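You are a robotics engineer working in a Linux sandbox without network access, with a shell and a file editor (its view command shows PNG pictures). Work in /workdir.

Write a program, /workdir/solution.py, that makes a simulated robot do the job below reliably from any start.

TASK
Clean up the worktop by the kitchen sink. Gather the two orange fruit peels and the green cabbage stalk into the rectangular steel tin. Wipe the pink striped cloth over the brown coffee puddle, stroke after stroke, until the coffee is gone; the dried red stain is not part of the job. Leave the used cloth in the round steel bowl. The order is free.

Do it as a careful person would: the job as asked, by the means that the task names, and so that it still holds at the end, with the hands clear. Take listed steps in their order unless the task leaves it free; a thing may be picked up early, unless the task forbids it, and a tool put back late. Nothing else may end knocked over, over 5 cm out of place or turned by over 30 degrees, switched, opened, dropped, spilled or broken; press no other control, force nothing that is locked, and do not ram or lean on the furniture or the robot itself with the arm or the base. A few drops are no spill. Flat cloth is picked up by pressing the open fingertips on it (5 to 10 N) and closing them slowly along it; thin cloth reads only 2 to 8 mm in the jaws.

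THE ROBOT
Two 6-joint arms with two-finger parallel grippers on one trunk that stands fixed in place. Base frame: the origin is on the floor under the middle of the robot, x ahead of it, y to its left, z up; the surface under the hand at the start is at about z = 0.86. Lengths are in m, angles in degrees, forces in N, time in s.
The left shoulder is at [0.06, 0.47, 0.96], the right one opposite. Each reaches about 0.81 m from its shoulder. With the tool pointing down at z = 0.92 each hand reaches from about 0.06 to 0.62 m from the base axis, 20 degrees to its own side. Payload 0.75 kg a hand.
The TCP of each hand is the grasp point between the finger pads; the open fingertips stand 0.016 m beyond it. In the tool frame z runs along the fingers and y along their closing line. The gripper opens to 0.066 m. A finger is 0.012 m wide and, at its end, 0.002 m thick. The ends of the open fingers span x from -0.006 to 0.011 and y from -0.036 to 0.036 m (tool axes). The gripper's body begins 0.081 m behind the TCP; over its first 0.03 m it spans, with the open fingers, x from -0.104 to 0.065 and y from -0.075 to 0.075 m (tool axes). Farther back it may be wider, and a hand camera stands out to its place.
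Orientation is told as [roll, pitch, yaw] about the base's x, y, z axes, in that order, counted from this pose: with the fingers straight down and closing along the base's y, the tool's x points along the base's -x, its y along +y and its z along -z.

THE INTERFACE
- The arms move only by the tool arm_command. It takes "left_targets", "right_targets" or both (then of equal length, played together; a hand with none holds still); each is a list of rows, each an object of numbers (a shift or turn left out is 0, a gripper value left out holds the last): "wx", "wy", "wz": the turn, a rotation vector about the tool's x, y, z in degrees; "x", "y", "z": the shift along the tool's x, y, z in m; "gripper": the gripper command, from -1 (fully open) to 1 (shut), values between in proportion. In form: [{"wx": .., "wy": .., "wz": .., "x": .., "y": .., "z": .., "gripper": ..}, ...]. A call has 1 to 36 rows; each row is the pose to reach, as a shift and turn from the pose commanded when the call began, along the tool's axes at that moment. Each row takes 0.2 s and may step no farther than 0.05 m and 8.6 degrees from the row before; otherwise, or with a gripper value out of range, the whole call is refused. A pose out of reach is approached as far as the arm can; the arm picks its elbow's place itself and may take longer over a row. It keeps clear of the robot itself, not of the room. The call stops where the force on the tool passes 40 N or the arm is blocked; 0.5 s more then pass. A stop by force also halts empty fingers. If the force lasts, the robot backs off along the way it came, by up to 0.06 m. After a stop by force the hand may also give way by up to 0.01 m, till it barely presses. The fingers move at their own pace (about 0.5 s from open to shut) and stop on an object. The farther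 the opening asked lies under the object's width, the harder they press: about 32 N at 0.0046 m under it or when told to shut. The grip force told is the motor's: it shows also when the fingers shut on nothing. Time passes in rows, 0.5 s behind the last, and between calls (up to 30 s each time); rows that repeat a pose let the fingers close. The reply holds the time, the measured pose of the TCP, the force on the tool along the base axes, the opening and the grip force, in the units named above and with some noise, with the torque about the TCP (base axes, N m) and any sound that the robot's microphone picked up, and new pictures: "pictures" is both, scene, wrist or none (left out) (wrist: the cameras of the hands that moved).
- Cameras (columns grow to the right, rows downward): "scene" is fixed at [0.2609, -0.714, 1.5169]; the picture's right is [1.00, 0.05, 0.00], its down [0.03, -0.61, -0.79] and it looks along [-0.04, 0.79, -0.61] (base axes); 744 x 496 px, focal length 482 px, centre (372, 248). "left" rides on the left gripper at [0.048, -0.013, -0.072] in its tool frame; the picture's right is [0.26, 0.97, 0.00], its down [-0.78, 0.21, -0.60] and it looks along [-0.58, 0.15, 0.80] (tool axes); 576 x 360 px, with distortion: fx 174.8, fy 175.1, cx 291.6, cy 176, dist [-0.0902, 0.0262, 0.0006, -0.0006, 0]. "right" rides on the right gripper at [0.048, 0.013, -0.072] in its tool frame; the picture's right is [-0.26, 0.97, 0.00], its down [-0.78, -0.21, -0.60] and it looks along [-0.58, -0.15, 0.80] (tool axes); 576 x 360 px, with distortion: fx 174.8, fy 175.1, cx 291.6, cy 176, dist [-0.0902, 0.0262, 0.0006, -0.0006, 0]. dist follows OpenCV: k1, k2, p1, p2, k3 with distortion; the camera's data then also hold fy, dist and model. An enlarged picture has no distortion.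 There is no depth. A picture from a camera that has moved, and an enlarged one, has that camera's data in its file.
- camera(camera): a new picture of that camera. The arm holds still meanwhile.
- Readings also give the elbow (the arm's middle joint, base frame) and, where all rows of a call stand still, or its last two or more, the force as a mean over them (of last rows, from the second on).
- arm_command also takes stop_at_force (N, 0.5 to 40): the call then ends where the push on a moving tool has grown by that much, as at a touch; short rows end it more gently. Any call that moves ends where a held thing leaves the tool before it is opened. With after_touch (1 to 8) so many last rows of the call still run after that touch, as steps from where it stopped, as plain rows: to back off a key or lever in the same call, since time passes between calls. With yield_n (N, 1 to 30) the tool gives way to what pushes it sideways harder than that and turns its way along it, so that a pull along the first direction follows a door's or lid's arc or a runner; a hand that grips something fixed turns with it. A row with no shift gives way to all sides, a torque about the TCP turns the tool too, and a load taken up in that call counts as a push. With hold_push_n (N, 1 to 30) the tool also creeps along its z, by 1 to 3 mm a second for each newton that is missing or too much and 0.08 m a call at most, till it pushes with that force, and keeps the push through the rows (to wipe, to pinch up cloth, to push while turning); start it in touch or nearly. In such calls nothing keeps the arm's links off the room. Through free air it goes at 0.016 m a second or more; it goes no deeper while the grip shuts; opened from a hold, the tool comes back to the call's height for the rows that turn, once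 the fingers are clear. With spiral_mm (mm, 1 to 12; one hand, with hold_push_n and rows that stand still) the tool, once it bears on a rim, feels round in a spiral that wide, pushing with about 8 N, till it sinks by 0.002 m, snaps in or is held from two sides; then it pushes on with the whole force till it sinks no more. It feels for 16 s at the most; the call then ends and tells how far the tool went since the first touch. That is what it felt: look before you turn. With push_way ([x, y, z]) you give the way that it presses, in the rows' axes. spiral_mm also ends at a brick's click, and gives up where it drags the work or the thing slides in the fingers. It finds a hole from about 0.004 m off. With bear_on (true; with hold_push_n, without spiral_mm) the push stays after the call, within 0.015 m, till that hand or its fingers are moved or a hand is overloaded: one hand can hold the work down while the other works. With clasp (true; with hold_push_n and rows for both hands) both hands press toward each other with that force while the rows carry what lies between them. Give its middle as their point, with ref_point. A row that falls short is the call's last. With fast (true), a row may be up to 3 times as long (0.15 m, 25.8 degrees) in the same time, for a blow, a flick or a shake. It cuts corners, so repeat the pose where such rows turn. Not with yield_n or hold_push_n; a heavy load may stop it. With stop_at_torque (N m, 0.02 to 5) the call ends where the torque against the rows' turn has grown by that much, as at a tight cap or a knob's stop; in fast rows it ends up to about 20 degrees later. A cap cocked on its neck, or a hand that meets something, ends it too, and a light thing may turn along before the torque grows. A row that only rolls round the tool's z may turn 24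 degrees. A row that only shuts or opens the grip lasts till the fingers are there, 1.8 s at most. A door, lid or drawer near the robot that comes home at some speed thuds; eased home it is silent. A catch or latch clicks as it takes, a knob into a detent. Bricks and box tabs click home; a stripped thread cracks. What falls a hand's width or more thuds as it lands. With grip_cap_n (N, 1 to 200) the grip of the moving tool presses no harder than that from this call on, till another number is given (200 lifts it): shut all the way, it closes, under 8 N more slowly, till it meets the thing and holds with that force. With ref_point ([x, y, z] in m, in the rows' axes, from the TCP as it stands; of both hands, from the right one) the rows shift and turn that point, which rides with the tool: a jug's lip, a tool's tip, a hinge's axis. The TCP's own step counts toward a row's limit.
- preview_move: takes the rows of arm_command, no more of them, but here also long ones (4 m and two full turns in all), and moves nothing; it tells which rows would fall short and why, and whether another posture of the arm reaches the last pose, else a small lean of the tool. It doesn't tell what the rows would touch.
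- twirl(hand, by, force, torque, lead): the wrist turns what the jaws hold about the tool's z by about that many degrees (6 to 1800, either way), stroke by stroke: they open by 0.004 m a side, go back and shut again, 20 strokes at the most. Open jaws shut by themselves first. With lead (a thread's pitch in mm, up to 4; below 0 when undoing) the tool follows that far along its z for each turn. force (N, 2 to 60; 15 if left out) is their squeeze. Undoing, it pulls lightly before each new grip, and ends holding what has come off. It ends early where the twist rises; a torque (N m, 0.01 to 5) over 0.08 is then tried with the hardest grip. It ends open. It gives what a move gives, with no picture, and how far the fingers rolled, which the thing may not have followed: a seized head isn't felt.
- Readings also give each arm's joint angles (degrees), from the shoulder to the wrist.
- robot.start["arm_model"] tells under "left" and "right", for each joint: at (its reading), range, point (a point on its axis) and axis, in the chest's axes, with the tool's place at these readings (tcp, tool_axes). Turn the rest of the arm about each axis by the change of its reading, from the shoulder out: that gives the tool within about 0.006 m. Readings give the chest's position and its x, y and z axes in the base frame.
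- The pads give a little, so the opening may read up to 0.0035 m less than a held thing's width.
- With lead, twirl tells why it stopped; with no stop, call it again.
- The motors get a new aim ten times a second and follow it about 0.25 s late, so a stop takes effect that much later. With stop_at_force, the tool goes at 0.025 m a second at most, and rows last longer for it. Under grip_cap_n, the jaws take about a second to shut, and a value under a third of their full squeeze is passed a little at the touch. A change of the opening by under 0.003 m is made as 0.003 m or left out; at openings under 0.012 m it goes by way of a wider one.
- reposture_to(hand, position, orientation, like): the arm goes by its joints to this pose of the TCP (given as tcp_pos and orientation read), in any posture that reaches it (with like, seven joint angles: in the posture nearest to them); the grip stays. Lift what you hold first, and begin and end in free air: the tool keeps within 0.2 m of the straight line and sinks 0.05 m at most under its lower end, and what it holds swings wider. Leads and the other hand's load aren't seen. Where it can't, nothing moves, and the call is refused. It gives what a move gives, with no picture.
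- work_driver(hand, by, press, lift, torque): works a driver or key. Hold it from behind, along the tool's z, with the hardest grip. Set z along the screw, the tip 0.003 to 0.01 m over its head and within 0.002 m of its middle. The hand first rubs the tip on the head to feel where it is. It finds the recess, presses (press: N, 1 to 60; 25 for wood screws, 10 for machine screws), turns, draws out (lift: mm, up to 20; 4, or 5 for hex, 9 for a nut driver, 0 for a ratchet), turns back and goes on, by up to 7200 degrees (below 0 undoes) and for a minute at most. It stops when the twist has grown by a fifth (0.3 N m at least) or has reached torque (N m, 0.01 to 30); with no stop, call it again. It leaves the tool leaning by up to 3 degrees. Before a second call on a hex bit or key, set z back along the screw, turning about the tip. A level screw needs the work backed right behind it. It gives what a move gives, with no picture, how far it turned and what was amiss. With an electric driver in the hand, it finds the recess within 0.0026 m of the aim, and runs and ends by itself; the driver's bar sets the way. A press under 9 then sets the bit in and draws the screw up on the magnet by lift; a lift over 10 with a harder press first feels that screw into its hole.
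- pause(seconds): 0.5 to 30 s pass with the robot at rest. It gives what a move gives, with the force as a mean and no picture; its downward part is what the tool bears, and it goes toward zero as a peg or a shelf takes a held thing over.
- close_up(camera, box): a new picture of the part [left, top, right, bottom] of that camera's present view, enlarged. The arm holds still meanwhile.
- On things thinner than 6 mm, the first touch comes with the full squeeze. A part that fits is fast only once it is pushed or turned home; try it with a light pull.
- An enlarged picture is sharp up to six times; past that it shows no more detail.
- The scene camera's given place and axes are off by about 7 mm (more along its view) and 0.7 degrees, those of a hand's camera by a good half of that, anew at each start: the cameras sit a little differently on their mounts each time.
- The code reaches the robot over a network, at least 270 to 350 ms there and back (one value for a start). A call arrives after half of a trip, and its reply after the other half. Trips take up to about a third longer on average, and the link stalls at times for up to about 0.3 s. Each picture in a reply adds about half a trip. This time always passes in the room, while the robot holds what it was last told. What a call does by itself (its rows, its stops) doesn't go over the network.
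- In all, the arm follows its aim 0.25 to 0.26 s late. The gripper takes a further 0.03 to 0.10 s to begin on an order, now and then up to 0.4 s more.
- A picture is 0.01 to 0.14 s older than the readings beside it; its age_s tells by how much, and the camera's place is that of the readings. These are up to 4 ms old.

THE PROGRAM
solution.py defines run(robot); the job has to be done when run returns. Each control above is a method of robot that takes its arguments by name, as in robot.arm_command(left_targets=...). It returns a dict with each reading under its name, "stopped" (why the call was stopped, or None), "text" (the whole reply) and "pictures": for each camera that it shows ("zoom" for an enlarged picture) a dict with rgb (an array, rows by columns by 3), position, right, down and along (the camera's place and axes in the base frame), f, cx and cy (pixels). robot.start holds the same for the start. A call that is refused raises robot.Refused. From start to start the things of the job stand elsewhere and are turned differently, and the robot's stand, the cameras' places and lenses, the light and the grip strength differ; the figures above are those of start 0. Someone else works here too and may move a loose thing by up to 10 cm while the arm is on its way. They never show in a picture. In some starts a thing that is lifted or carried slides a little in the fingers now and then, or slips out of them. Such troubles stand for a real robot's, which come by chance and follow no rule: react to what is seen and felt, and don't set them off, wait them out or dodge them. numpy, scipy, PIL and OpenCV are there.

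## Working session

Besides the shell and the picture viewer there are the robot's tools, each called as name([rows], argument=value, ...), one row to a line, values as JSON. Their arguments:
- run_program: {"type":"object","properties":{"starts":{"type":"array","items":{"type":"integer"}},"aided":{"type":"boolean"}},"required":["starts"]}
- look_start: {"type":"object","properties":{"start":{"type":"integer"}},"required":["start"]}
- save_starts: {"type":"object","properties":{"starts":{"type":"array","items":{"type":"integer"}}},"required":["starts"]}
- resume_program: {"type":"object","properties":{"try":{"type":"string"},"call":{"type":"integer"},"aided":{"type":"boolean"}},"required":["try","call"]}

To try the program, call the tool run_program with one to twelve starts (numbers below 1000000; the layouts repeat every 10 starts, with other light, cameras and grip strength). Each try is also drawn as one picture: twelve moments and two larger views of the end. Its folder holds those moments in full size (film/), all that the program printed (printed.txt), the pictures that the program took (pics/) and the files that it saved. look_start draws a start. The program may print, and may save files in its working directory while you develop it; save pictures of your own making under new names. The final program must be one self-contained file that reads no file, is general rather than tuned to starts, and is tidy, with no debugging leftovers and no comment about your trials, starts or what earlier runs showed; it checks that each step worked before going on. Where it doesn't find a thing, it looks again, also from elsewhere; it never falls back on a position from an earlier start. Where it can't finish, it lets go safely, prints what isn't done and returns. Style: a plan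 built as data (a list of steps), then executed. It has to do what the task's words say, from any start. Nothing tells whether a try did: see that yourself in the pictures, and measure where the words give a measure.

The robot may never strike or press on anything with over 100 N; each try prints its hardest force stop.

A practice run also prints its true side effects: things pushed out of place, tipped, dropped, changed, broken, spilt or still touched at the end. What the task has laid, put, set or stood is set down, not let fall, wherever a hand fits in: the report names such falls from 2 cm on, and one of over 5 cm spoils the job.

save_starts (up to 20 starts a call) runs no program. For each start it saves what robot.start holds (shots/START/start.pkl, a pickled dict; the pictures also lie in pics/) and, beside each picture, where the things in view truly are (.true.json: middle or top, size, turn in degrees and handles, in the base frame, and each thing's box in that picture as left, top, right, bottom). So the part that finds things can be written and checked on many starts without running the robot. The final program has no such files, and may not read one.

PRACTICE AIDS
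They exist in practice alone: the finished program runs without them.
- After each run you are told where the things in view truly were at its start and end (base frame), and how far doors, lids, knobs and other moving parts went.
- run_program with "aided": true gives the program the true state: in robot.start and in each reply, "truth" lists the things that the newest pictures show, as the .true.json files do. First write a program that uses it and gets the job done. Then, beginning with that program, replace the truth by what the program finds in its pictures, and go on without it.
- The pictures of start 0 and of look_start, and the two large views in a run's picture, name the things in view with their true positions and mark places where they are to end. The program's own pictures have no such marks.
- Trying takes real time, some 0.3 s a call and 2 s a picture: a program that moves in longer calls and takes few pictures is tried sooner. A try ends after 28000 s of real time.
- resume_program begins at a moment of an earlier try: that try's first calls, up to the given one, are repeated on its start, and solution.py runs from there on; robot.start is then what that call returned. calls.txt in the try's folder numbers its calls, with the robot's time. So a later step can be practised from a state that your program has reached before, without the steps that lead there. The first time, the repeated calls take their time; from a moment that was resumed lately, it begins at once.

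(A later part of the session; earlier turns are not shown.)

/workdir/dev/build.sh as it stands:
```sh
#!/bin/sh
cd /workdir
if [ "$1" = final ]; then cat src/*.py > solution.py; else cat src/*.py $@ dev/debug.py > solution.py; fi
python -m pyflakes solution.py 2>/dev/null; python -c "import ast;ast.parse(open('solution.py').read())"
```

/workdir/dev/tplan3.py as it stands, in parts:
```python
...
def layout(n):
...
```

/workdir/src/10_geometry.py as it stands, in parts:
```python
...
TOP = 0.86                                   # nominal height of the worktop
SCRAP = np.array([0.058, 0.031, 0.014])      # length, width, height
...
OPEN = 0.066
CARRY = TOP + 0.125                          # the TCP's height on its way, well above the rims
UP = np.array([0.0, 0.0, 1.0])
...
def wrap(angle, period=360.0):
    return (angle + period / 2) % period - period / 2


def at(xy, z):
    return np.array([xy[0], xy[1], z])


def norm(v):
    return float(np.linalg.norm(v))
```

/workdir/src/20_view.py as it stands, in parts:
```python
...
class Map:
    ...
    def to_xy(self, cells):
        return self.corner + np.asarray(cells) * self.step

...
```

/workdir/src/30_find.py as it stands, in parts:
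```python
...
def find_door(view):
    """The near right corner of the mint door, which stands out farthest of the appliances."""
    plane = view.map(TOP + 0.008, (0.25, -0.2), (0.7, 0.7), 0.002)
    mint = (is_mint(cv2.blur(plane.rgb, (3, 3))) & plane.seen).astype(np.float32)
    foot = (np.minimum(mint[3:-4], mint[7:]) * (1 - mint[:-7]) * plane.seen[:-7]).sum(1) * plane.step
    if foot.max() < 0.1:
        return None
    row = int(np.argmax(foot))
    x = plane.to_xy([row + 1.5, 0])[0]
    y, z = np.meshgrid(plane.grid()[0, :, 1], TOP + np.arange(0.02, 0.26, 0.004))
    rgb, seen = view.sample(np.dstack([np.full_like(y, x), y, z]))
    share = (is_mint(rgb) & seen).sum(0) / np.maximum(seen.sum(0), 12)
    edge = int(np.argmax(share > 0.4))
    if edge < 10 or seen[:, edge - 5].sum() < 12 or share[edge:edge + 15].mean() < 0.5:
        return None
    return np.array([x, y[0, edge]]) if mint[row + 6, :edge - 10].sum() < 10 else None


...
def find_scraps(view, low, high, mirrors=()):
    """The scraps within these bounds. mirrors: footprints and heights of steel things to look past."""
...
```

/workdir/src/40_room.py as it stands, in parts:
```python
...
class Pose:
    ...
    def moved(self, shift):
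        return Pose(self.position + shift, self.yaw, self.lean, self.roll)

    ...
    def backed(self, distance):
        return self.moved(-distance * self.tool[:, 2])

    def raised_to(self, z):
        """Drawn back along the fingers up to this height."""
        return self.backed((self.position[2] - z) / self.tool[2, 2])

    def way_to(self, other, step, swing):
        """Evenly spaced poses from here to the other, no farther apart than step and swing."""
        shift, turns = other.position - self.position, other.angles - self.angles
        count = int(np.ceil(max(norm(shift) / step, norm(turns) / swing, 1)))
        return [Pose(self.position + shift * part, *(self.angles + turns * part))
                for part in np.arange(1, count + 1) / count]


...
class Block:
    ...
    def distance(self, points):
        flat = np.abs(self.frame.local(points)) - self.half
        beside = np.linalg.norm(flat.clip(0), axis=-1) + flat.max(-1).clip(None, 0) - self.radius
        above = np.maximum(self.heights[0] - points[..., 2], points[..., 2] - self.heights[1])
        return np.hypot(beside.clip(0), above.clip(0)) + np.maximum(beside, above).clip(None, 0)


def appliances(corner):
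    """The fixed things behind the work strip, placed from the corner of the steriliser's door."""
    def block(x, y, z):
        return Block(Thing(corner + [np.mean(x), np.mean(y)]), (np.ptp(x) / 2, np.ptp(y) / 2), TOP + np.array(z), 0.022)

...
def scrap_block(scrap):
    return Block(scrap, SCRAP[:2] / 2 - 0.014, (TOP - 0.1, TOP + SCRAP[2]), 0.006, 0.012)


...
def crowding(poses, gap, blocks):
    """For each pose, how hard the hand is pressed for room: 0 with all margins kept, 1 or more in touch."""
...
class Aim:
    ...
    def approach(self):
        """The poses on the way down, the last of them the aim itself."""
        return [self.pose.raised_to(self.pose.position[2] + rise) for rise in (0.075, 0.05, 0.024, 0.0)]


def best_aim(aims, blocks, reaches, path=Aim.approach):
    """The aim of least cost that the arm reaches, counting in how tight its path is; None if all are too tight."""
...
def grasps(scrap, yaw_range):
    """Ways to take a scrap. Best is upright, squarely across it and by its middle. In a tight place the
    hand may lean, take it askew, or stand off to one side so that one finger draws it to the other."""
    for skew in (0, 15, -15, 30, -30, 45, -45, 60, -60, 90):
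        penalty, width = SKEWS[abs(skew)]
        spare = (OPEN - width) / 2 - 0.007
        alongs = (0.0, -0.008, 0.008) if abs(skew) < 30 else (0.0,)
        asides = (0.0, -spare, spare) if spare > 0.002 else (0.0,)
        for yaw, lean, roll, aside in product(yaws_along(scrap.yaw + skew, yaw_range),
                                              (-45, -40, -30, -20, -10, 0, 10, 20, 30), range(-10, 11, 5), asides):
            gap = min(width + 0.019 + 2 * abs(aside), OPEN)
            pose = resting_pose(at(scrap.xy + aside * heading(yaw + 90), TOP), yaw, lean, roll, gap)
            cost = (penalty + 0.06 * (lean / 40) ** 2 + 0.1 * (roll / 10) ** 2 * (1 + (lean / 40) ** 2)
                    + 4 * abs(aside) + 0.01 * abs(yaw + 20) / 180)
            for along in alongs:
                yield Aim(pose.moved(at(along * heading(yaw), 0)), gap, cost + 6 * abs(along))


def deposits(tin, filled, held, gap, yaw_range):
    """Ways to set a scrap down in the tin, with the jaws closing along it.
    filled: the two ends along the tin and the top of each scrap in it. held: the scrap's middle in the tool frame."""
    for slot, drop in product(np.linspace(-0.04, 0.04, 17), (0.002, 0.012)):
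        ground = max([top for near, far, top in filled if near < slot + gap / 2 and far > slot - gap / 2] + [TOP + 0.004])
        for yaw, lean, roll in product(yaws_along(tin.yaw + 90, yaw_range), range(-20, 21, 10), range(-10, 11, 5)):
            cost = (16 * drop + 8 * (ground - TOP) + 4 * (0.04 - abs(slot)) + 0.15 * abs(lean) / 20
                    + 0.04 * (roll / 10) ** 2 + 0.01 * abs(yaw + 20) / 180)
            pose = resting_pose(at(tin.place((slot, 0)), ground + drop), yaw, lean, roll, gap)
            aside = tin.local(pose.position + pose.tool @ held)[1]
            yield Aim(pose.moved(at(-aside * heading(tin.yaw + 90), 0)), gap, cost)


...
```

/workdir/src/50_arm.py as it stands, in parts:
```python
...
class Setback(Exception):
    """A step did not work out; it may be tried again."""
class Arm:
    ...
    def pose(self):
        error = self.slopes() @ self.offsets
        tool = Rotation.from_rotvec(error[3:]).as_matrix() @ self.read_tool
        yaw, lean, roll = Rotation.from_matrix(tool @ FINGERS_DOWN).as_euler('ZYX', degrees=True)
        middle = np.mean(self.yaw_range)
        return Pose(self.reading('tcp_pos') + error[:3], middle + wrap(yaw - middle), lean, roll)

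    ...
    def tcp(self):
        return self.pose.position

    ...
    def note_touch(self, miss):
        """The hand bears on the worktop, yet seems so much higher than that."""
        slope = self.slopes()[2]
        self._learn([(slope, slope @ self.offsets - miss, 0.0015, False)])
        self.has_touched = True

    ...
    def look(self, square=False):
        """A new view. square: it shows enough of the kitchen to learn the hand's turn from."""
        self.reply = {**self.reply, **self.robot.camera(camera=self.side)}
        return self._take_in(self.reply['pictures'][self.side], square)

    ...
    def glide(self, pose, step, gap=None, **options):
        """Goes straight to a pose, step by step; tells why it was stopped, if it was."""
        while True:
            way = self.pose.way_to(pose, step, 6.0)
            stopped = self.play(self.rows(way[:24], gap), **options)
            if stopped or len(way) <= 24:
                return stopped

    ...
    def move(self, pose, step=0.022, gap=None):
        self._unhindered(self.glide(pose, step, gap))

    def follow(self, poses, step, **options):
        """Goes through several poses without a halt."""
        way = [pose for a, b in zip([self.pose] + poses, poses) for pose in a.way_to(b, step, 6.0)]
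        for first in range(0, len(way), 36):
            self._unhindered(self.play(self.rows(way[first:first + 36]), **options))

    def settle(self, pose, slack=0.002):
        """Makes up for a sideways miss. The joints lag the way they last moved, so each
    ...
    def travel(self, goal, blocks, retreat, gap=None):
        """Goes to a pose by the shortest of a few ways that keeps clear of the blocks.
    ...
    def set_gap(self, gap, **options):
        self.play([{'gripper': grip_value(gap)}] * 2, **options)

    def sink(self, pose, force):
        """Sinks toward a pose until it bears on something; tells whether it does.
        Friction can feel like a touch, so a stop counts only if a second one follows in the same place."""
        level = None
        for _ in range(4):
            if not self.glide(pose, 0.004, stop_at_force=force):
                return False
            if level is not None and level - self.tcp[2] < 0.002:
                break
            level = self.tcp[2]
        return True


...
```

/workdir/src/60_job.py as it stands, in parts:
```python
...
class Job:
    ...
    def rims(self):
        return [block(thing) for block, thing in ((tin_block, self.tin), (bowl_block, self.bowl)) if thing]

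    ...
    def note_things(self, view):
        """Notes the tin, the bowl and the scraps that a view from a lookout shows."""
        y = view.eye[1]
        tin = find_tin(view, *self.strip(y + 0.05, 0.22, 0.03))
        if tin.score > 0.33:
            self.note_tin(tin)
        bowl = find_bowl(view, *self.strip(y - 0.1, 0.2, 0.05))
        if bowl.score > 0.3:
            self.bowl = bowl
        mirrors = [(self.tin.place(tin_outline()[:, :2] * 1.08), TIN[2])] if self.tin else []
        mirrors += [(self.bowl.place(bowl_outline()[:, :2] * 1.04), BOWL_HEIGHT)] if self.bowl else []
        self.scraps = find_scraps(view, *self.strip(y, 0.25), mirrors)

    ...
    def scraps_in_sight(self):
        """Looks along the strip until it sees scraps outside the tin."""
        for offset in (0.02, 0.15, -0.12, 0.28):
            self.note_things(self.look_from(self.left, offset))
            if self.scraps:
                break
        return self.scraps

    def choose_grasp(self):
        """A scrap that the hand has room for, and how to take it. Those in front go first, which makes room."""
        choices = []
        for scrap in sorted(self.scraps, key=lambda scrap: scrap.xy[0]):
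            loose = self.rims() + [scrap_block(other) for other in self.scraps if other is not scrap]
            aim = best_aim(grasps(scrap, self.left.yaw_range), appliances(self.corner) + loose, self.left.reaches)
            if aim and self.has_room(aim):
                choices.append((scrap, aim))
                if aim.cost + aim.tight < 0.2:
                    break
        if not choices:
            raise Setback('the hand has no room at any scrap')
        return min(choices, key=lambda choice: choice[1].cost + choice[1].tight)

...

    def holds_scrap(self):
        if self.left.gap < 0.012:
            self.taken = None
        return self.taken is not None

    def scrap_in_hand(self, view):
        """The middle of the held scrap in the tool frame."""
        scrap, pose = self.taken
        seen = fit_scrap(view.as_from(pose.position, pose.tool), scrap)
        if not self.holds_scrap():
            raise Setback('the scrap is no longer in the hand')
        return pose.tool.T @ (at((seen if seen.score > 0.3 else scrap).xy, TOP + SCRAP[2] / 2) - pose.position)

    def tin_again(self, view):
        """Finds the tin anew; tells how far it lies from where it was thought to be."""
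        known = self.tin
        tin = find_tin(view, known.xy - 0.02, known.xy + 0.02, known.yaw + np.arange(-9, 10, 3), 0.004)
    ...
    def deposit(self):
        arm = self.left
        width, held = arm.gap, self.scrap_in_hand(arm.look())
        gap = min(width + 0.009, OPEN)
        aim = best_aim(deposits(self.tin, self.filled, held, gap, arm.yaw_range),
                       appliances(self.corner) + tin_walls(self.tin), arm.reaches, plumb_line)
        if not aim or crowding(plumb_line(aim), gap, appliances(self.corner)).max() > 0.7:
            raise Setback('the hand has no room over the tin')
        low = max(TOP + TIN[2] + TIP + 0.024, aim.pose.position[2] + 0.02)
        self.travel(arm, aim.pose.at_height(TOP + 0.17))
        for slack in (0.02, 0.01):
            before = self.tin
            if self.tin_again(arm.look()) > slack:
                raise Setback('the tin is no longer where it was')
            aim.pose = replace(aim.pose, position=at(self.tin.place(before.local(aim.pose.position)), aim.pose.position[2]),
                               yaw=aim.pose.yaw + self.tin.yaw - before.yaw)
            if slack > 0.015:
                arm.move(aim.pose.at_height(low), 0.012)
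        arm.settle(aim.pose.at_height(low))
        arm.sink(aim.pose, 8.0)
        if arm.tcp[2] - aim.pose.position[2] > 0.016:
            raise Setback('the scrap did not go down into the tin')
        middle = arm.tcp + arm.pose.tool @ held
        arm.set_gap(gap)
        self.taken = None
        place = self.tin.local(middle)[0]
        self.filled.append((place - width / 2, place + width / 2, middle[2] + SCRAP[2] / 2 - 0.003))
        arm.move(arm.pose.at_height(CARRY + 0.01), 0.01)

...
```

```bash
cd /workdir && python - <<'E'
p='src/30_find.py'; s=open(p).read()
s=s.replace("x = plane.to_xy([row + 1.5, 0])[0]","x = plane.to_xy([row, 0])[0]")
open(p,'w').write(s)

p='src/40_room.py'; s=open(p).read()
s=s.replace('''            cost = (penalty + 0.06 * (lean / 40) ** 2 + 0.1 * (roll / 10) ** 2 * (1 + (lean / 40) ** 2)
                    + 4 * abs(aside) + 0.01 * abs(yaw + 20) / 180)
''','''            upper_tip = ((gap + width) / 2 + abs(aside)) * np.sin(np.radians(abs(roll)))
            cost = (penalty + 0.06 * (lean / 40) ** 2 + 0.25 * (upper_tip / 0.01) ** 3
                    + 3 * abs(aside) + 0.001 * abs(roll) + 0.01 * abs(yaw + 20) / 180)
''')
s=s.replace('''def deposits(''','''def open_spot(scrap, pose, corner, loose):
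    """The shift by which to draw a scrap, held in this pose, to a spot with room all round."""
    def cost(spot):
        path = pose.way_to(pose.moved(spot - at(scrap.xy, TOP)), 0.015, 6.0)
        hemmed = sum(max(1 - block.distance(spot) / 0.06, 0) ** 2 for block in loose)
        return crowding(path, OPEN, appliances(corner) + loose).mean() + hemmed + abs(spot[0] - corner[0] + 0.135) + abs(spot[1] - scrap.xy[1])

    spots = [np.array([corner[0] - back, scrap.xy[1] + side, TOP])
             for back, side in product((0.11, 0.135, 0.16), np.linspace(-0.06, 0.06, 9))]
    return min(spots, key=cost) - at(scrap.xy, TOP)


def deposits(''')
open(p,'w').write(s)

p='src/60_job.py'; s=open(p).read()
s=s.replace('''        """Notes the tin, the bowl and the scraps that a view from a lookout shows."""
        y = view.eye[1]
''','''        """Notes the door, the tin, the bowl and the scraps that a view from a lookout shows."""
        y, corner = view.eye[1], find_door(view)
        if corner is not None and norm(corner - self.corner) < 0.02:
            self.corner = corner
''')
i=s.index('    def choose_grasp'); j=s.index('    def holds_scrap')
s=s[:i]+'''    def loose_things(self, but):
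        return self.rims() + [scrap_block(scrap) for scrap in self.scraps if scrap is not but]

    def choose_grasp(self):
        """A scrap that the hand has room for, and how to take it. Those in front go first, which makes room."""
        choices, fixed = [], appliances(self.corner)
        for scrap in sorted(self.scraps, key=lambda scrap: scrap.xy[0]):
            aim = best_aim(grasps(scrap, self.left.yaw_range), fixed + self.loose_things(scrap), self.left.reaches)
            if aim and np.all(crowding(aim.approach(), aim.gap, fixed) < (0.6, 0.6, 0.6, 1.0)):
                choices.append((scrap, aim))
                if aim.cost + aim.tight < 0.2:
                    break
        if not choices:
            raise Setback('the hand has no room at any scrap')
        return min(choices, key=lambda choice: choice[1].cost + choice[1].tight)

    def come_down_on(self, scrap, aim):
        """Brings the fingers close above the aim, following the scrap by eye. Tells where the scrap lies."""
        arm = self.left

        def sight(known, slack):
            found = [s for s in find_scraps(arm.look(), known.xy - 0.05, known.xy + 0.05)
                     if s.kind == known.kind and norm(s.xy - known.xy) < slack and abs(wrap(s.yaw - known.yaw, 180)) < 25]
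            if not found:
                raise Setback('the scrap is no longer where it was')
            seen = max(found, key=lambda s: s.score)
            aim.pose = aim.pose.moved(at(seen.xy - known.xy, 0))
            return seen

        self.travel(arm, aim.approach()[0], aim.gap)
        scrap = sight(scrap, 0.013 if aim.tight > 0.1 else 0.025)
        arm.follow(aim.approach()[1:3], 0.01)
        scrap = sight(scrap, 0.012)
        arm.settle(aim.approach()[2])
        return scrap

    def grip(self, scrap, aim):
        arm = self.left
        scrap = self.come_down_on(scrap, aim)
        touched = arm.sink(aim.pose.backed(-0.02), 5.0)
        miss = arm.tcp[2] - aim.pose.position[2]
        if miss > (0.007 if arm.has_touched else 0.016):
            raise Setback('the fingers did not come down as far as they should')
        arm.set_gap(0.0, grip_cap_n=5.0)
        if not 0.015 < arm.gap < aim.gap - 0.002:
            arm.set_gap(aim.gap)
            raise Setback('the fingers did not close on the scrap')
        if touched:
            arm.note_touch(miss)
        self.taken = replace(scrap, yaw=arm.pose.yaw if arm.gap < SCRAP[1] + 0.004 else scrap.yaw), arm.pose

    def draw_out(self, scrap):
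        """Draws the gripped scrap along the worktop into the open, and lets it go there."""
        arm, self.taken = self.left, None
        shift = open_spot(scrap, arm.pose, self.corner, self.loose_things(scrap))
        arm.glide(arm.pose.moved(shift + 0.008 * UP), 0.008)
        arm.set_gap(min(arm.gap + 0.02, OPEN) if arm.gap > 0.012 else OPEN)

    def pick(self):
        """Takes a scrap up; tells whether there was one. One that can only be had aslant is drawn out first."""
        arm = self.left
        for may_draw in (True, False):
            if not self.scraps_in_sight():
                return False
            scrap, aim = self.choose_grasp()
            self.grip(scrap, aim)
            if not may_draw or (abs(aim.pose.lean) < 15 and arm.gap < SCRAP[1] + 0.005):
                break
            self.draw_out(scrap)
        arm.move(arm.pose.backed(0.025), 0.01)
        arm.move(arm.pose.raised_to(CARRY), 0.015)
        return True

'''+s[j:]
s=s.replace('''        if not self.holds_scrap():
            if not self.scraps_in_sight():
                return False
            self.pick(*self.choose_grasp())
        self.deposit()
        return True
''','''        found = self.holds_scrap() or self.pick()
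        if found:
            self.deposit()
        return found
''')
s=s.replace('''        arm.sink(aim.pose, 8.0)
        if arm.tcp[2] - aim.pose.position[2] > 0.016:''','''        arm.sink(aim.pose, 8.0)
        if arm.tcp[2] - aim.pose.position[2] > 0.016:''')
open(p,'w').write(s)

p='src/50_arm.py'; s=open(p).read()
s=s.replace('''            if not self.glide(pose, 0.004, stop_at_force=force):
                return False
''','''            stopped = self.glide(pose, 0.004, stop_at_force=force)
            if not stopped or 'left the tool' in stopped:
                return False
''')
open(p,'w').write(s)
E
python dev/tplan3.py; cat > dev/only_scraps.py <<'E'

PLAN = PLAN[:5]
E
dev/build.sh
```

```text
0 [0.459 0.115] (-185,-10)74 (-125,-11)-90 (-56,-1)-63 tin (-85,153)-44 bowl (-119,-145)0 | skew 45.0 [-18. -40.   5.] t0.05
       c0.36 gap 0.066 1.2s handle17@3[-89  21 -81] bowl17@3[ 27 -61 -48]
1 [0.509 0.065] (-180,-16)-90 (-118,-8)88 (-70,-16)-90 tin (-115,191)65 bowl (-119,-145)0 | skew 0.0 [ 90. -10. -10.] t0.08
       c0.11 gap 0.050 1.5s door16@3[-18 -75 -70]
2 [0.459 0.115] (-180,-16)-90 (-125,-11)-90 (-57,-24)30 tin (-118,107)4 bowl (-119,-145)0 | skew 15.0 [ 45. -30.   5.] t0.96
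       c0.17 gap 0.066 2.9s handle17@3[-104   21  -81] bowl0@3[ 25 -38 -40]
3 [0.509 0.065] (-183,-9)-58 (-125,-11)-90 (-51,-3)-85 tin (-111,146)57 bowl (-88,-151)0 | skew -15.0 [ 80. -10. -10.] t0.49
       c0.38 gap 0.066 2.7s door10@3[-30 -61 -48] handle12@3[-61 -21 -81]
4 [0.459 0.115] (-189,3)77 (-125,-11)-90 (-39,7)66 tin (-108,172)29 bowl (-122,-153)0 | skew -90.0 [-24. -45.  10.] t0.27
       c0.90 gap 0.066 2.2s handle10@3[-89  21 -81]
5 [0.409 0.115] (-180,-16)-90 (-125,-11)-90 (-57,-16)-90 tin (-139,70)-1 bowl (-119,-145)0 | skew 0.0 [ 90. -20. -10.] t0.13
       c0.12 gap 0.050 1.1s handle15@3[-89 -21 -81] bowl12@3[ 27  53 -48]
6 [0.459 0.065] (-180,-16)-90 (-125,-11)-90 (-58,-22)-31 tin (-111,181)-49 bowl (-100,-151)0 | skew 15.0 [-16. -45.   0.] t0.00
       c0.10 gap 0.052 0.2s bowl15@3[ 18 -75 -70]
7 [0.409 0.065] (-133,78)44 (-125,-11)-90 (-61,9)-21 tin (-101,213)-63 bowl (-119,-145)0 | skew 0.0 [-21. -40.   5.] t0.02
       c0.13 gap 0.066 0.5s
8 [0.409 0.065] (-180,-16)-90 (-119,1)16 (-33,-32)-7 tin (-105,132)-13 bowl (-119,-145)0 | skew -15.0 [-22. -45.   0.] t0.72
       c0.14 gap 0.052 1.6s handle5@3[-30  54 -64] bowl8@3[ 27 -54 -48]
9 [0.459 0.165] (-180,-16)-90 (-157,78)-37 (-47,78)48 tin (-84,212)55 bowl (-119,-145)0 | skew -30.0 [ 18. -45.   0.] t0.18
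       c0.20 gap 0.066 1.8s handle13@3[-75 -21 -81] tin11@3[  5  75 -70]
```

run_program(starts=[32,33,38], aided=true)

```text
start 32: the program ran to its end; ended at 309 s after 137 calls; force stops 0; side effects: none; picture: runs/012_start32/film.png
truly, at the start (base frame, m): fruit peel middle [0.279, 0.099, 0.867], turned -90.0 degrees; steel loaf tin middle [0.341, 0.222, 0.89], turned -86.0 degrees; cabbage stalk middle [0.334, 0.104, 0.867], turned -90.0 degrees; fruit peel middle [0.402, 0.091, 0.867], turned 30.0 degrees; dish cloth middle [0.353, -0.203, 0.861], its own corners [[0.279, -0.123, 0.861], [0.274, -0.272, 0.862], [0.424, -0.28, 0.861], [0.428, -0.13, 0.862]], 100% lying open; scrap bowl middle [0.34, -0.03, 0.88], turned -90.0 degrees; UV steriliser start button middle [0.474, 0.16, 1.175], slid to -0.0 (shut 0.0, open 0.002); food waste dryer start button middle [0.468, -0.23, 1.03], slid to -0.0 (shut 0.0, open 0.002); steriliser door middle [0.466, 0.276, 1.009], turned to 0.0 degrees (shut 0.0, open 100.0); food waste dryer lid middle [0.598, -0.17, 1.124], turned to -0.0 degrees (shut 0.0, open 95.0); dishwasher program dial middle [0.256, -0.098, 0.737], turned to 0.0 degrees (shut 0.0, open 240.0); food waste dryer middle [0.6, -0.17, 0.97], turned -90.0 degrees; UV steriliser middle [0.615, 0.28, 1.035], turned -90.0 degrees
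truly, at the end (base frame, m): fruit peel middle [0.369, 0.227, 0.871], turned 97.0 degrees; steel loaf tin middle [0.341, 0.222, 0.89], turned -86.0 degrees; cabbage stalk middle [0.314, 0.224, 0.871], turned 93.0 degrees; fruit peel middle [0.405, 0.099, 0.867], turned 52.0 degrees; dish cloth middle [0.328, -0.021, 0.879], its own corners [[0.319, 0.035, 0.895], [0.31, -0.073, 0.867], [0.371, -0.037, 0.874], [0.331, 0.025, 0.867]], 28% lying open; scrap bowl middle [0.34, -0.03, 0.88], turned -90.0 degrees; food waste dryer start button middle [0.468, -0.23, 1.03], slid to -0.0 (shut 0.0, open 0.002); steriliser door middle [0.466, 0.276, 1.009], turned to 0.0 degrees (shut 0.0, open 100.0); dial middle [0.43, 0.58, 0.908], turned to 0.0 degrees (shut 0.0, open 355.0); UV steriliser start button middle [0.474, 0.16, 1.175], slid to -0.0 (shut 0.0, open 0.002); kitchen timer middle [0.43, 0.58, 0.877], turned -90.0 degrees; food waste dryer lid middle [0.598, -0.17, 1.124], turned to -0.0 degrees (shut 0.0, open 95.0); gas hob front left knob middle [0.365, 0.675, 0.88], turned to 0.0 degrees (shut 0.0, open 160.0); UV steriliser middle [0.615, 0.28, 1.035], turned -90.0 degrees; food waste dryer middle [0.6, -0.17, 0.97], turned -90.0 degrees; dishwasher program dial middle [0.256, -0.098, 0.737], turned to 0.0 degrees (shut 0.0, open 240.0)
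truly, parts that move: UV steriliser start button slides from 0 (shut) to 2 (open) mm: -0 at the start, -0 to -0 on the way, -0 at the end; food waste dryer start button slides from 0 (shut) to 2 (open) mm: -0 at the start, -0 to -0 on the way, -0 at the end; steriliser door turns from 0 (shut) to 100 (open) degrees: 0 at the start, 0 to 0 on the way, 0 at the end; food waste dryer lid turns from 0 (shut) to 95 (open) degrees: -0 at the start, -0 to -0 on the way, -0 at the end; dishwasher program dial turns from 0 (shut) to 240 (open) degrees: 0 at the start, 0 to 0 on the way, 0 at the end; cutlery drawer slides from 0 (shut) to 390 (open) mm: 0 at the start, 0 to 0 on the way, 0 at the end; utensil drawer slides from 0 (shut) to 390 (open) mm: 0 at the start, 0 to 0 on the way, 0 at the end; dial turns from 0 (shut) to 355 (open) degrees: 0 at the start, 0 to 0 on the way, 0 at the end
gather the first scrap: the tin is no longer where it was
gather the third scrap: the tin is no longer where it was
gather the third scrap: the tin is no longer where it was
gather the third scrap: the tin is no longer where it was
gather the third scrap: the tin is no longer where it was
gather the third scrap: the tin is no longer where it was
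Not done: gather the third scrap; make sure that no scrap is left
cpu 11 s

start 33: the program ran to its end; ended at 295 s after 125 calls; force stops 0; side effects: none; picture: runs/012_start33/film.png
truly, at the start (base frame, m): fruit peel middle [0.326, 0.056, 0.867], turned 122.0 degrees; steel loaf tin middle [0.398, 0.211, 0.89], turned -34.0 degrees; cabbage stalk middle [0.384, 0.054, 0.867], turned -90.0 degrees; fruit peel middle [0.458, 0.062, 0.867], turned -85.0 degrees; dish cloth middle [0.403, -0.253, 0.861], its own corners [[0.329, -0.173, 0.861], [0.324, -0.322, 0.862], [0.474, -0.33, 0.861], [0.478, -0.18, 0.862]], 100% lying open; scrap bowl middle [0.421, -0.086, 0.88], turned 1.0 degrees; UV steriliser start button middle [0.524, 0.11, 1.175], slid to -0.0 (shut 0.0, open 0.002); food waste dryer start button middle [0.518, -0.28, 1.03], slid to -0.0 (shut 0.0, open 0.002); steriliser door middle [0.516, 0.226, 1.009], turned to 0.0 degrees (shut 0.0, open 100.0); food waste dryer lid middle [0.648, -0.22, 1.124], turned to -0.0 degrees (shut 0.0, open 95.0); food waste dryer middle [0.65, -0.22, 0.97], turned -90.0 degrees; dishwasher program dial middle [0.306, -0.148, 0.737], turned to 0.0 degrees (shut 0.0, open 240.0); UV steriliser middle [0.665, 0.23, 1.035], turned -90.0 degrees
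truly, at the end (base frame, m): fruit peel middle [0.379, 0.191, 0.871], turned 143.0 degrees; steel loaf tin middle [0.398, 0.211, 0.89], turned -34.0 degrees; cabbage stalk middle [0.369, 0.165, 0.879], turned 146.0 degrees; fruit peel middle [0.402, 0.218, 0.871], turned 154.0 degrees; dish cloth middle [0.421, -0.08, 0.877], its own corners [[0.392, -0.03, 0.876], [0.4, -0.071, 0.874], [0.41, -0.148, 0.867], [0.422, -0.032, 0.867]], 27% lying open; scrap bowl middle [0.421, -0.086, 0.88], turned 1.0 degrees; food waste dryer start button middle [0.518, -0.28, 1.03], slid to -0.0 (shut 0.0, open 0.002); steriliser door middle [0.516, 0.226, 1.009], turned to 0.0 degrees (shut 0.0, open 100.0); dial middle [0.48, 0.53, 0.908], turned to 0.0 degrees (shut 0.0, open 355.0); UV steriliser start button middle [0.524, 0.11, 1.175], slid to -0.0 (shut 0.0, open 0.002); kitchen timer middle [0.48, 0.53, 0.877], turned -90.0 degrees; food waste dryer lid middle [0.648, -0.22, 1.124], turned to -0.0 degrees (shut 0.0, open 95.0); gas hob front left knob middle [0.415, 0.625, 0.88], turned to 0.0 degrees (shut 0.0, open 160.0); UV steriliser middle [0.665, 0.23, 1.035], turned -90.0 degrees; food waste dryer middle [0.65, -0.22, 0.97], turned -90.0 degrees; gas hob back left knob middle [0.535, 0.625, 0.88], turned to 0.0 degrees (shut 0.0, open 160.0)
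truly, parts that move: UV steriliser start button slides from 0 (shut) to 2 (open) mm: -0 at the start, -0 to -0 on the way, -0 at the end; food waste dryer start button slides from 0 (shut) to 2 (open) mm: -0 at the start, -0 to -0 on the way, -0 at the end; steriliser door turns from 0 (shut) to 100 (open) degrees: 0 at the start, 0 to 0 on the way, 0 at the end; food waste dryer lid turns from 0 (shut) to 95 (open) degrees: -0 at the start, -0 to -0 on the way, -0 at the end; dishwasher program dial turns from 0 (shut) to 240 (open) degrees: 0 at the start, 0 to 0 on the way, 0 at the end; dishwasher start button slides from 0 (shut) to 2 (open) mm: -0 at the start, -0 to -0 on the way, -0 at the end; dial turns from 0 (shut) to 355 (open) degrees: 0 at the start, 0 to 0 on the way, 0 at the end; cutlery drawer slides from 0 (shut) to 390 (open) mm: 0 at the start, 0 to 0 on the way, 0 at the end
gather the third scrap: the fingers did not come down as far as they should
All done.
cpu 13 s

start 38: the program ran to its end; ended at 249 s after 113 calls; force stops 0; side effects: none; picture: runs/012_start38/film.png
truly, at the start (base frame, m): fruit peel middle [0.229, 0.049, 0.867], turned -90.0 degrees; steel loaf tin middle [0.304, 0.197, 0.89], turned 77.0 degrees; cabbage stalk middle [0.29, 0.066, 0.867], turned 16.0 degrees; fruit peel middle [0.376, 0.033, 0.867], turned 173.0 degrees; dish cloth middle [0.303, -0.253, 0.861], its own corners [[0.229, -0.173, 0.861], [0.224, -0.322, 0.862], [0.374, -0.33, 0.861], [0.378, -0.18, 0.862]], 100% lying open; scrap bowl middle [0.29, -0.08, 0.88], turned -90.0 degrees; food waste dryer start button middle [0.418, -0.28, 1.03], slid to -0.0 (shut 0.0, open 0.002); UV steriliser start button middle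 [0.423, 0.11, 1.175], slid to -0.0 (shut 0.0, open 0.002); food waste dryer lid middle [0.548, -0.22, 1.124], turned to -0.0 degrees (shut 0.0, open 95.0); steriliser door middle [0.416, 0.226, 1.009], turned to 0.0 degrees (shut 0.0, open 100.0); food waste dryer middle [0.55, -0.22, 0.97], turned -90.0 degrees; UV steriliser middle [0.565, 0.23, 1.035], turned -90.0 degrees
truly, at the end (base frame, m): fruit peel middle [0.275, 0.208, 0.871], turned 73.0 degrees; steel loaf tin middle [0.304, 0.197, 0.89], turned 77.0 degrees; cabbage stalk middle [0.32, 0.196, 0.871], turned 75.0 degrees; fruit peel middle [0.376, 0.033, 0.867], turned 173.0 degrees; dish cloth middle [0.28, -0.075, 0.876], its own corners [[0.283, -0.009, 0.874], [0.263, -0.085, 0.867], [0.301, -0.12, 0.867], [0.305, -0.023, 0.869]], 30% lying open; scrap bowl middle [0.29, -0.08, 0.88], turned -90.0 degrees; food waste dryer start button middle [0.418, -0.28, 1.03], slid to -0.0 (shut 0.0, open 0.002); steriliser door middle [0.416, 0.226, 1.009], turned to 0.0 degrees (shut 0.0, open 100.0); dial middle [0.38, 0.53, 0.908], turned to 0.0 degrees (shut 0.0, open 355.0); UV steriliser start button middle [0.423, 0.11, 1.175], slid to -0.0 (shut 0.0, open 0.002); kitchen timer middle [0.38, 0.53, 0.877], turned -90.0 degrees; food waste dryer lid middle [0.548, -0.22, 1.124], turned to -0.0 degrees (shut 0.0, open 95.0); pepper mill middle [0.5, 0.5, 0.95], turned -90.0 degrees; gas hob front left knob middle [0.315, 0.625, 0.88], turned to 0.0 degrees (shut 0.0, open 160.0); UV steriliser middle [0.565, 0.23, 1.035], turned -90.0 degrees; food waste dryer middle [0.55, -0.22, 0.97], turned -90.0 degrees
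truly, parts that move: food waste dryer start button slides from 0 (shut) to 2 (open) mm: -0 at the start, -0 to -0 on the way, -0 at the end; UV steriliser start button slides from 0 (shut) to 2 (open) mm: -0 at the start, -0 to -0 on the way, -0 at the end; food waste dryer lid turns from 0 (shut) to 95 (open) degrees: -0 at the start, -0 to -0 on the way, -0 at the end; steriliser door turns from 0 (shut) to 100 (open) degrees: 0 at the start, 0 to 0 on the way, 0 at the end; dishwasher program dial turns from 0 (shut) to 240 (open) degrees: 0 at the start, 0 to 0 on the way, 0 at the end; dial turns from 0 (shut) to 355 (open) degrees: 0 at the start, 0 to 0 on the way, 0 at the end; cutlery drawer slides from 0 (shut) to 390 (open) mm: 0 at the start, 0 to 0 on the way, 0 at the end; gas hob front left knob turns from 0 (shut) to 160 (open) degrees: 0 at the start, 0 to 0 on the way, 0 at the end
gather the first scrap: the tin is no longer where it was
gather the first scrap: the tin is no longer where it was
gather the third scrap: the hand has no room at any scrap
gather the third scrap: the hand has no room at any scrap
gather the third scrap: the hand has no room at any scrap
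gather the third scrap: the hand has no room at any scrap
gather the third scrap: the hand has no room at any scrap
Not done: gather the third scrap; make sure that no scrap is left
cpu 18 s
```

```bash
cd /workdir
python dev/lg.py 012_start32 8 100 | grep -v "pick/\|come_down\|find_bowl\|find_door" | sed 's/ C(.*//' | cut -c1-170 | head -90
```

```text
9 PIC3 scraps_in_sight/look_from TRUE p(279,99,867)-90.0 T(341,222,890)-86.0 s(334,104,867)-90.0 p(402,91,867)30.0
       find_tin (330,213)5° s0.51
       find_scraps p(394,84)35° s0.76 p(275,95)89° s0.77 s(328,100)-90° s0.66
       best_aim (275,97,876) 89,0,0 c6.1 t0.3
       find_scraps p(277,94)88° s0.73
       find_scraps p(278,92)90° s0.65
15 l settle/follow (280,91,904) (-4,1,86) F (2,-2,7) g50.0/0 
16 l grip/sink (279,90,876) (-4,1,86) F (-3,6,-2) g50.0/0 row 10 (left hand): force
17 l grip/sink (278,90,876) (-4,1,86) F (-5,9,-2) g50.0/0 row 3 (left hand): force
18 l grip/set_gap (280,89,876) (-4,1,86) F (0,-1,1) g30.4/4 
       touch miss -4.6 offsets [-1.5  1.1 -1.3  3.3  3.  -0.2] 2.1
19 l gather_scrap/pick (277,94,888) (-3,-1,86) F (-1,0,-10) g30.2/4 
20 l gather_scrap/pick (279,91,984) (-3,-1,86) F (0,0,-9) g30.2/4 
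21 PIC6 gather_scrap/deposit TRUE p(281,100,976)-90.0^2 T(341,222,890)-86.0 s(334,104,867)-90.0 p(402,91,867)30.0
       best_aim (359,216,884) -85,0,5 c117.6 t0.0
26 PIC7 gather_scrap/deposit TRUE p(364,219,1019)97.0^6 T(341,222,890)-86.0 s(334,104,867)-90.0 p(402,91,867)30.0
       find_tin (335,221)6° s0.43
27 l gather_scrap/deposit (371,219,967) (10,0,-86) F (1,-3,6) g30.2/3 
28 PIC8 gather_scrap/deposit TRUE p(373,225,956)97.0^7 T(341,222,890)-86.0 s(334,104,867)-90.0 p(402,91,867)30.0
       find_tin (324,222)5° s0.33
29 PIC9 gather_scrap/deposit TRUE p(373,225,955)97.0^7 T(341,222,890)-86.0 s(334,104,867)-90.0 p(402,91,867)30.0
       best_aim (352,227,884) -85,0,5 c117.6 t0.0
31 PIC10 gather_scrap/deposit TRUE p(358,233,1002)96.0^5 T(341,222,890)-86.0 s(334,104,867)-90.0 p(402,91,867)30.0
       find_tin (336,223)6° s0.31
32 l gather_scrap/deposit (369,221,980) (11,-2,-87) F (2,-1,7) g30.2/3 
33 PIC11 gather_scrap/deposit TRUE p(371,226,968)97.0^8 T(341,222,890)-86.0 s(334,104,867)-90.0 p(402,91,867)30.0
       find_tin (336,220)4° s0.36
34 l settle/follow (368,221,960) (9,0,-88) F (2,-2,7) g30.2/4 
35 l deposit/sink (368,220,883) (9,0,-89) F (3,-2,7) g30.2/3 
36 l deposit/set_gap (368,220,883) (9,0,-89) F (4,-4,10) g39.2/0 
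37 l gather_scrap/deposit (366,222,975) (7,2,-89) F (-1,0,-10) g39.2/0 
39 PIC12 scraps_in_sight/look_from TRUE p(369,227,871)97.0 T(341,222,890)-86.0 s(334,104,867)-90.0 p(402,91,867)30.0
       find_tin (336,217)5° s0.50
       find_scraps p(396,84)36° s0.80 s(330,101)89° s0.72
       best_aim (330,101,877) 89,-10,0 c9.8 t0.0
       find_scraps s(332,102)88° s0.72
       find_scraps s(332,100)-89° s0.65
45 l grip/sink (333,98,877) (-4,-10,88) F (-9,15,-3) g50.9/0 row 9 (left hand): force
46 l grip/sink (334,97,877) (-4,-10,87) F (-6,8,-2) g50.9/0 row 4 (left hand): force
47 l grip/set_gap (334,98,878) (-4,-10,87) F (-6,8,0) g29.5/5 
       touch miss -0.9 offsets [-1.5  0.9 -1.2  3.2  3.  -0.2] 2.0
48 l gather_scrap/pick (336,94,895) (-3,-11,88) F (-5,10,-7) g29.5/5 
49 l gather_scrap/pick (336,77,984) (-3,-11,88) F (-6,10,-8) g29.5/4 
50 PIC15 gather_scrap/deposit TRUE p(369,227,871)97.0 T(341,222,890)-86.0 s(338,83,973)-91.0^1 p(402,91,867)30.0
       best_aim (311,213,882) -85,0,0 c127.6 t15.8
54 PIC16 gather_scrap/deposit TRUE p(369,227,871)97.0 T(341,222,890)-86.0 s(315,220,1018)96.0^9 p(402,91,867)30.0
       find_tin (334,218)3° s0.48
55 l gather_scrap/deposit (314,214,972) (5,-1,-89) F (0,-2,6) g29.5/5 
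56 PIC17 gather_scrap/deposit TRUE p(369,227,871)97.0 T(341,222,890)-86.0 s(315,225,960)95.0^9 p(402,91,867)30.0
       find_tin (337,219)3° s0.35
57 l settle/follow (316,213,959) (4,0,-90) F (2,-1,7) g29.5/5 
58 l deposit/sink (315,212,882) (4,0,-90) F (2,-3,11) g29.3/4 
59 l deposit/set_gap (315,213,880) (4,0,-89) F (4,-4,12) g38.2/0 
60 l gather_scrap/deposit (314,214,975) (3,2,-90) F (1,0,-10) g38.3/0 
62 PIC18 scraps_in_sight/look_from TRUE p(369,227,871)97.0 T(341,222,890)-86.0 s(314,224,871)93.0 p(402,91,867)30.0
       find_tin (331,218)4° s0.46
       find_scraps p(395,85)36° s0.81
       best_aim (390,85,883) 81,-10,-10 c545.7 t221.0
       find_scraps p(397,88)28° s0.72
       find_scraps p(397,86)28° s0.68
68 l settle/follow (388,74,911) (-14,-10,79) F (1,-5,7) g66.1/0 
69 l grip/sink (393,79,885) (-13,-10,79) F (-5,7,-3) g66.1/0 row 9 (left hand): force
70 l grip/sink (394,79,885) (-14,-11,79) F (-1,2,0) g66.1/0 row 4 (left hand): force
71 l grip/set_gap (393,80,884) (-13,-11,79) F (7,-8,2) g33.8/4 
       touch miss -1.1 offsets [-1.5  0.8 -1.1  3.2  3.  -0.2] 1.8
72 l gather_scrap/pick (386,79,893) (-12,-12,79) F (-1,3,-9) g33.8/4 
73 l gather_scrap/pick (370,61,989) (-12,-12,79) F (-1,4,-9) g33.8/4 
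74 PIC21 gather_scrap/deposit TRUE p(369,227,871)97.0 T(341,222,890)-86.0 s(314,224,871)93.0 p(380,80,972)50.0^2
       best_aim (297,222,895) -86,0,-5 c191.0 t2.5
78 PIC22 gather_scrap/deposit TRUE p(369,227,871)97.0 T(341,222,890)-86.0 s(314,224,871)93.0 p(296,215,1009)-116.0^12
       find_tin (334,228)-6° s0.30
79 PIC23 gather_scrap/deposit TRUE p(369,227,871)97.0 T(341,222,890)-86.0 s(314,224,871)93.0 p(296,215,1010)-116.0^12
       best_aim (300,230,895) 84,0,5 c193.0 t2.5
82 PIC24 gather_scrap/deposit TRUE p(369,227,871)97.0 T(341,222,890)-86.0 s(314,224,871)93.0 p(306,239,1010)56.0^18
       find_tin (312,219)3° s0.48
83 PIC25 gather_scrap/deposit 
       best_aim (278,220,895) -87,0,-5 c191.0 t2.5
86 PIC26 gather_scrap/deposit TRUE p(369,227,871)97.0 T(341,222,890)-86.0 s(314,224,871)93.0 p(280,217,1007)-116.0^12
       find_tin (337,218)4° s0.42
87 PIC27 gather_scrap/deposit TRUE p(369,227,871)97.0 T(341,222,890)-86.0 s(314,224,871)93.0 p(280,217,1008)-116.0^12
       best_aim (303,218,895) -86,0,-5 c191.0 t2.5
89 PIC28 gather_scrap/deposit TRUE p(369,227,871)97.0 T(341,222,890)-86.0 s(314,224,871)93.0 p(302,214,1018)-116.0^11
       find_tin (334,218)4° s0.41
90 l gather_scrap/deposit (309,214,964) (-1,0,-88) F (2,-3,8) g33.8/4 
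91 PIC29 gather_scrap/deposit TRUE p(369,227,871)97.0 T(341,222,890)-86.0 s(314,224,871)93.0 p(305,212,947)-115.0^12
       find_tin (336,222)4° s0.30
       find_tin (299,227)180° s0.31
92 PIC30 gather_scrap/deposit TRUE p(369,227,871)97.0 T(341,222,890)-86.0 s(314,224,871)93.0 p(305,212,946)-115.0^12
       best_aim (265,227,895) 90,0,5 c193.4 t2.5
95 PIC31 gather_scrap/deposit TRUE p(369,227,871)97.0 T(341,222,890)-86.0 s(314,224,871)93.0 p(271,237,1009)62.0^18
```

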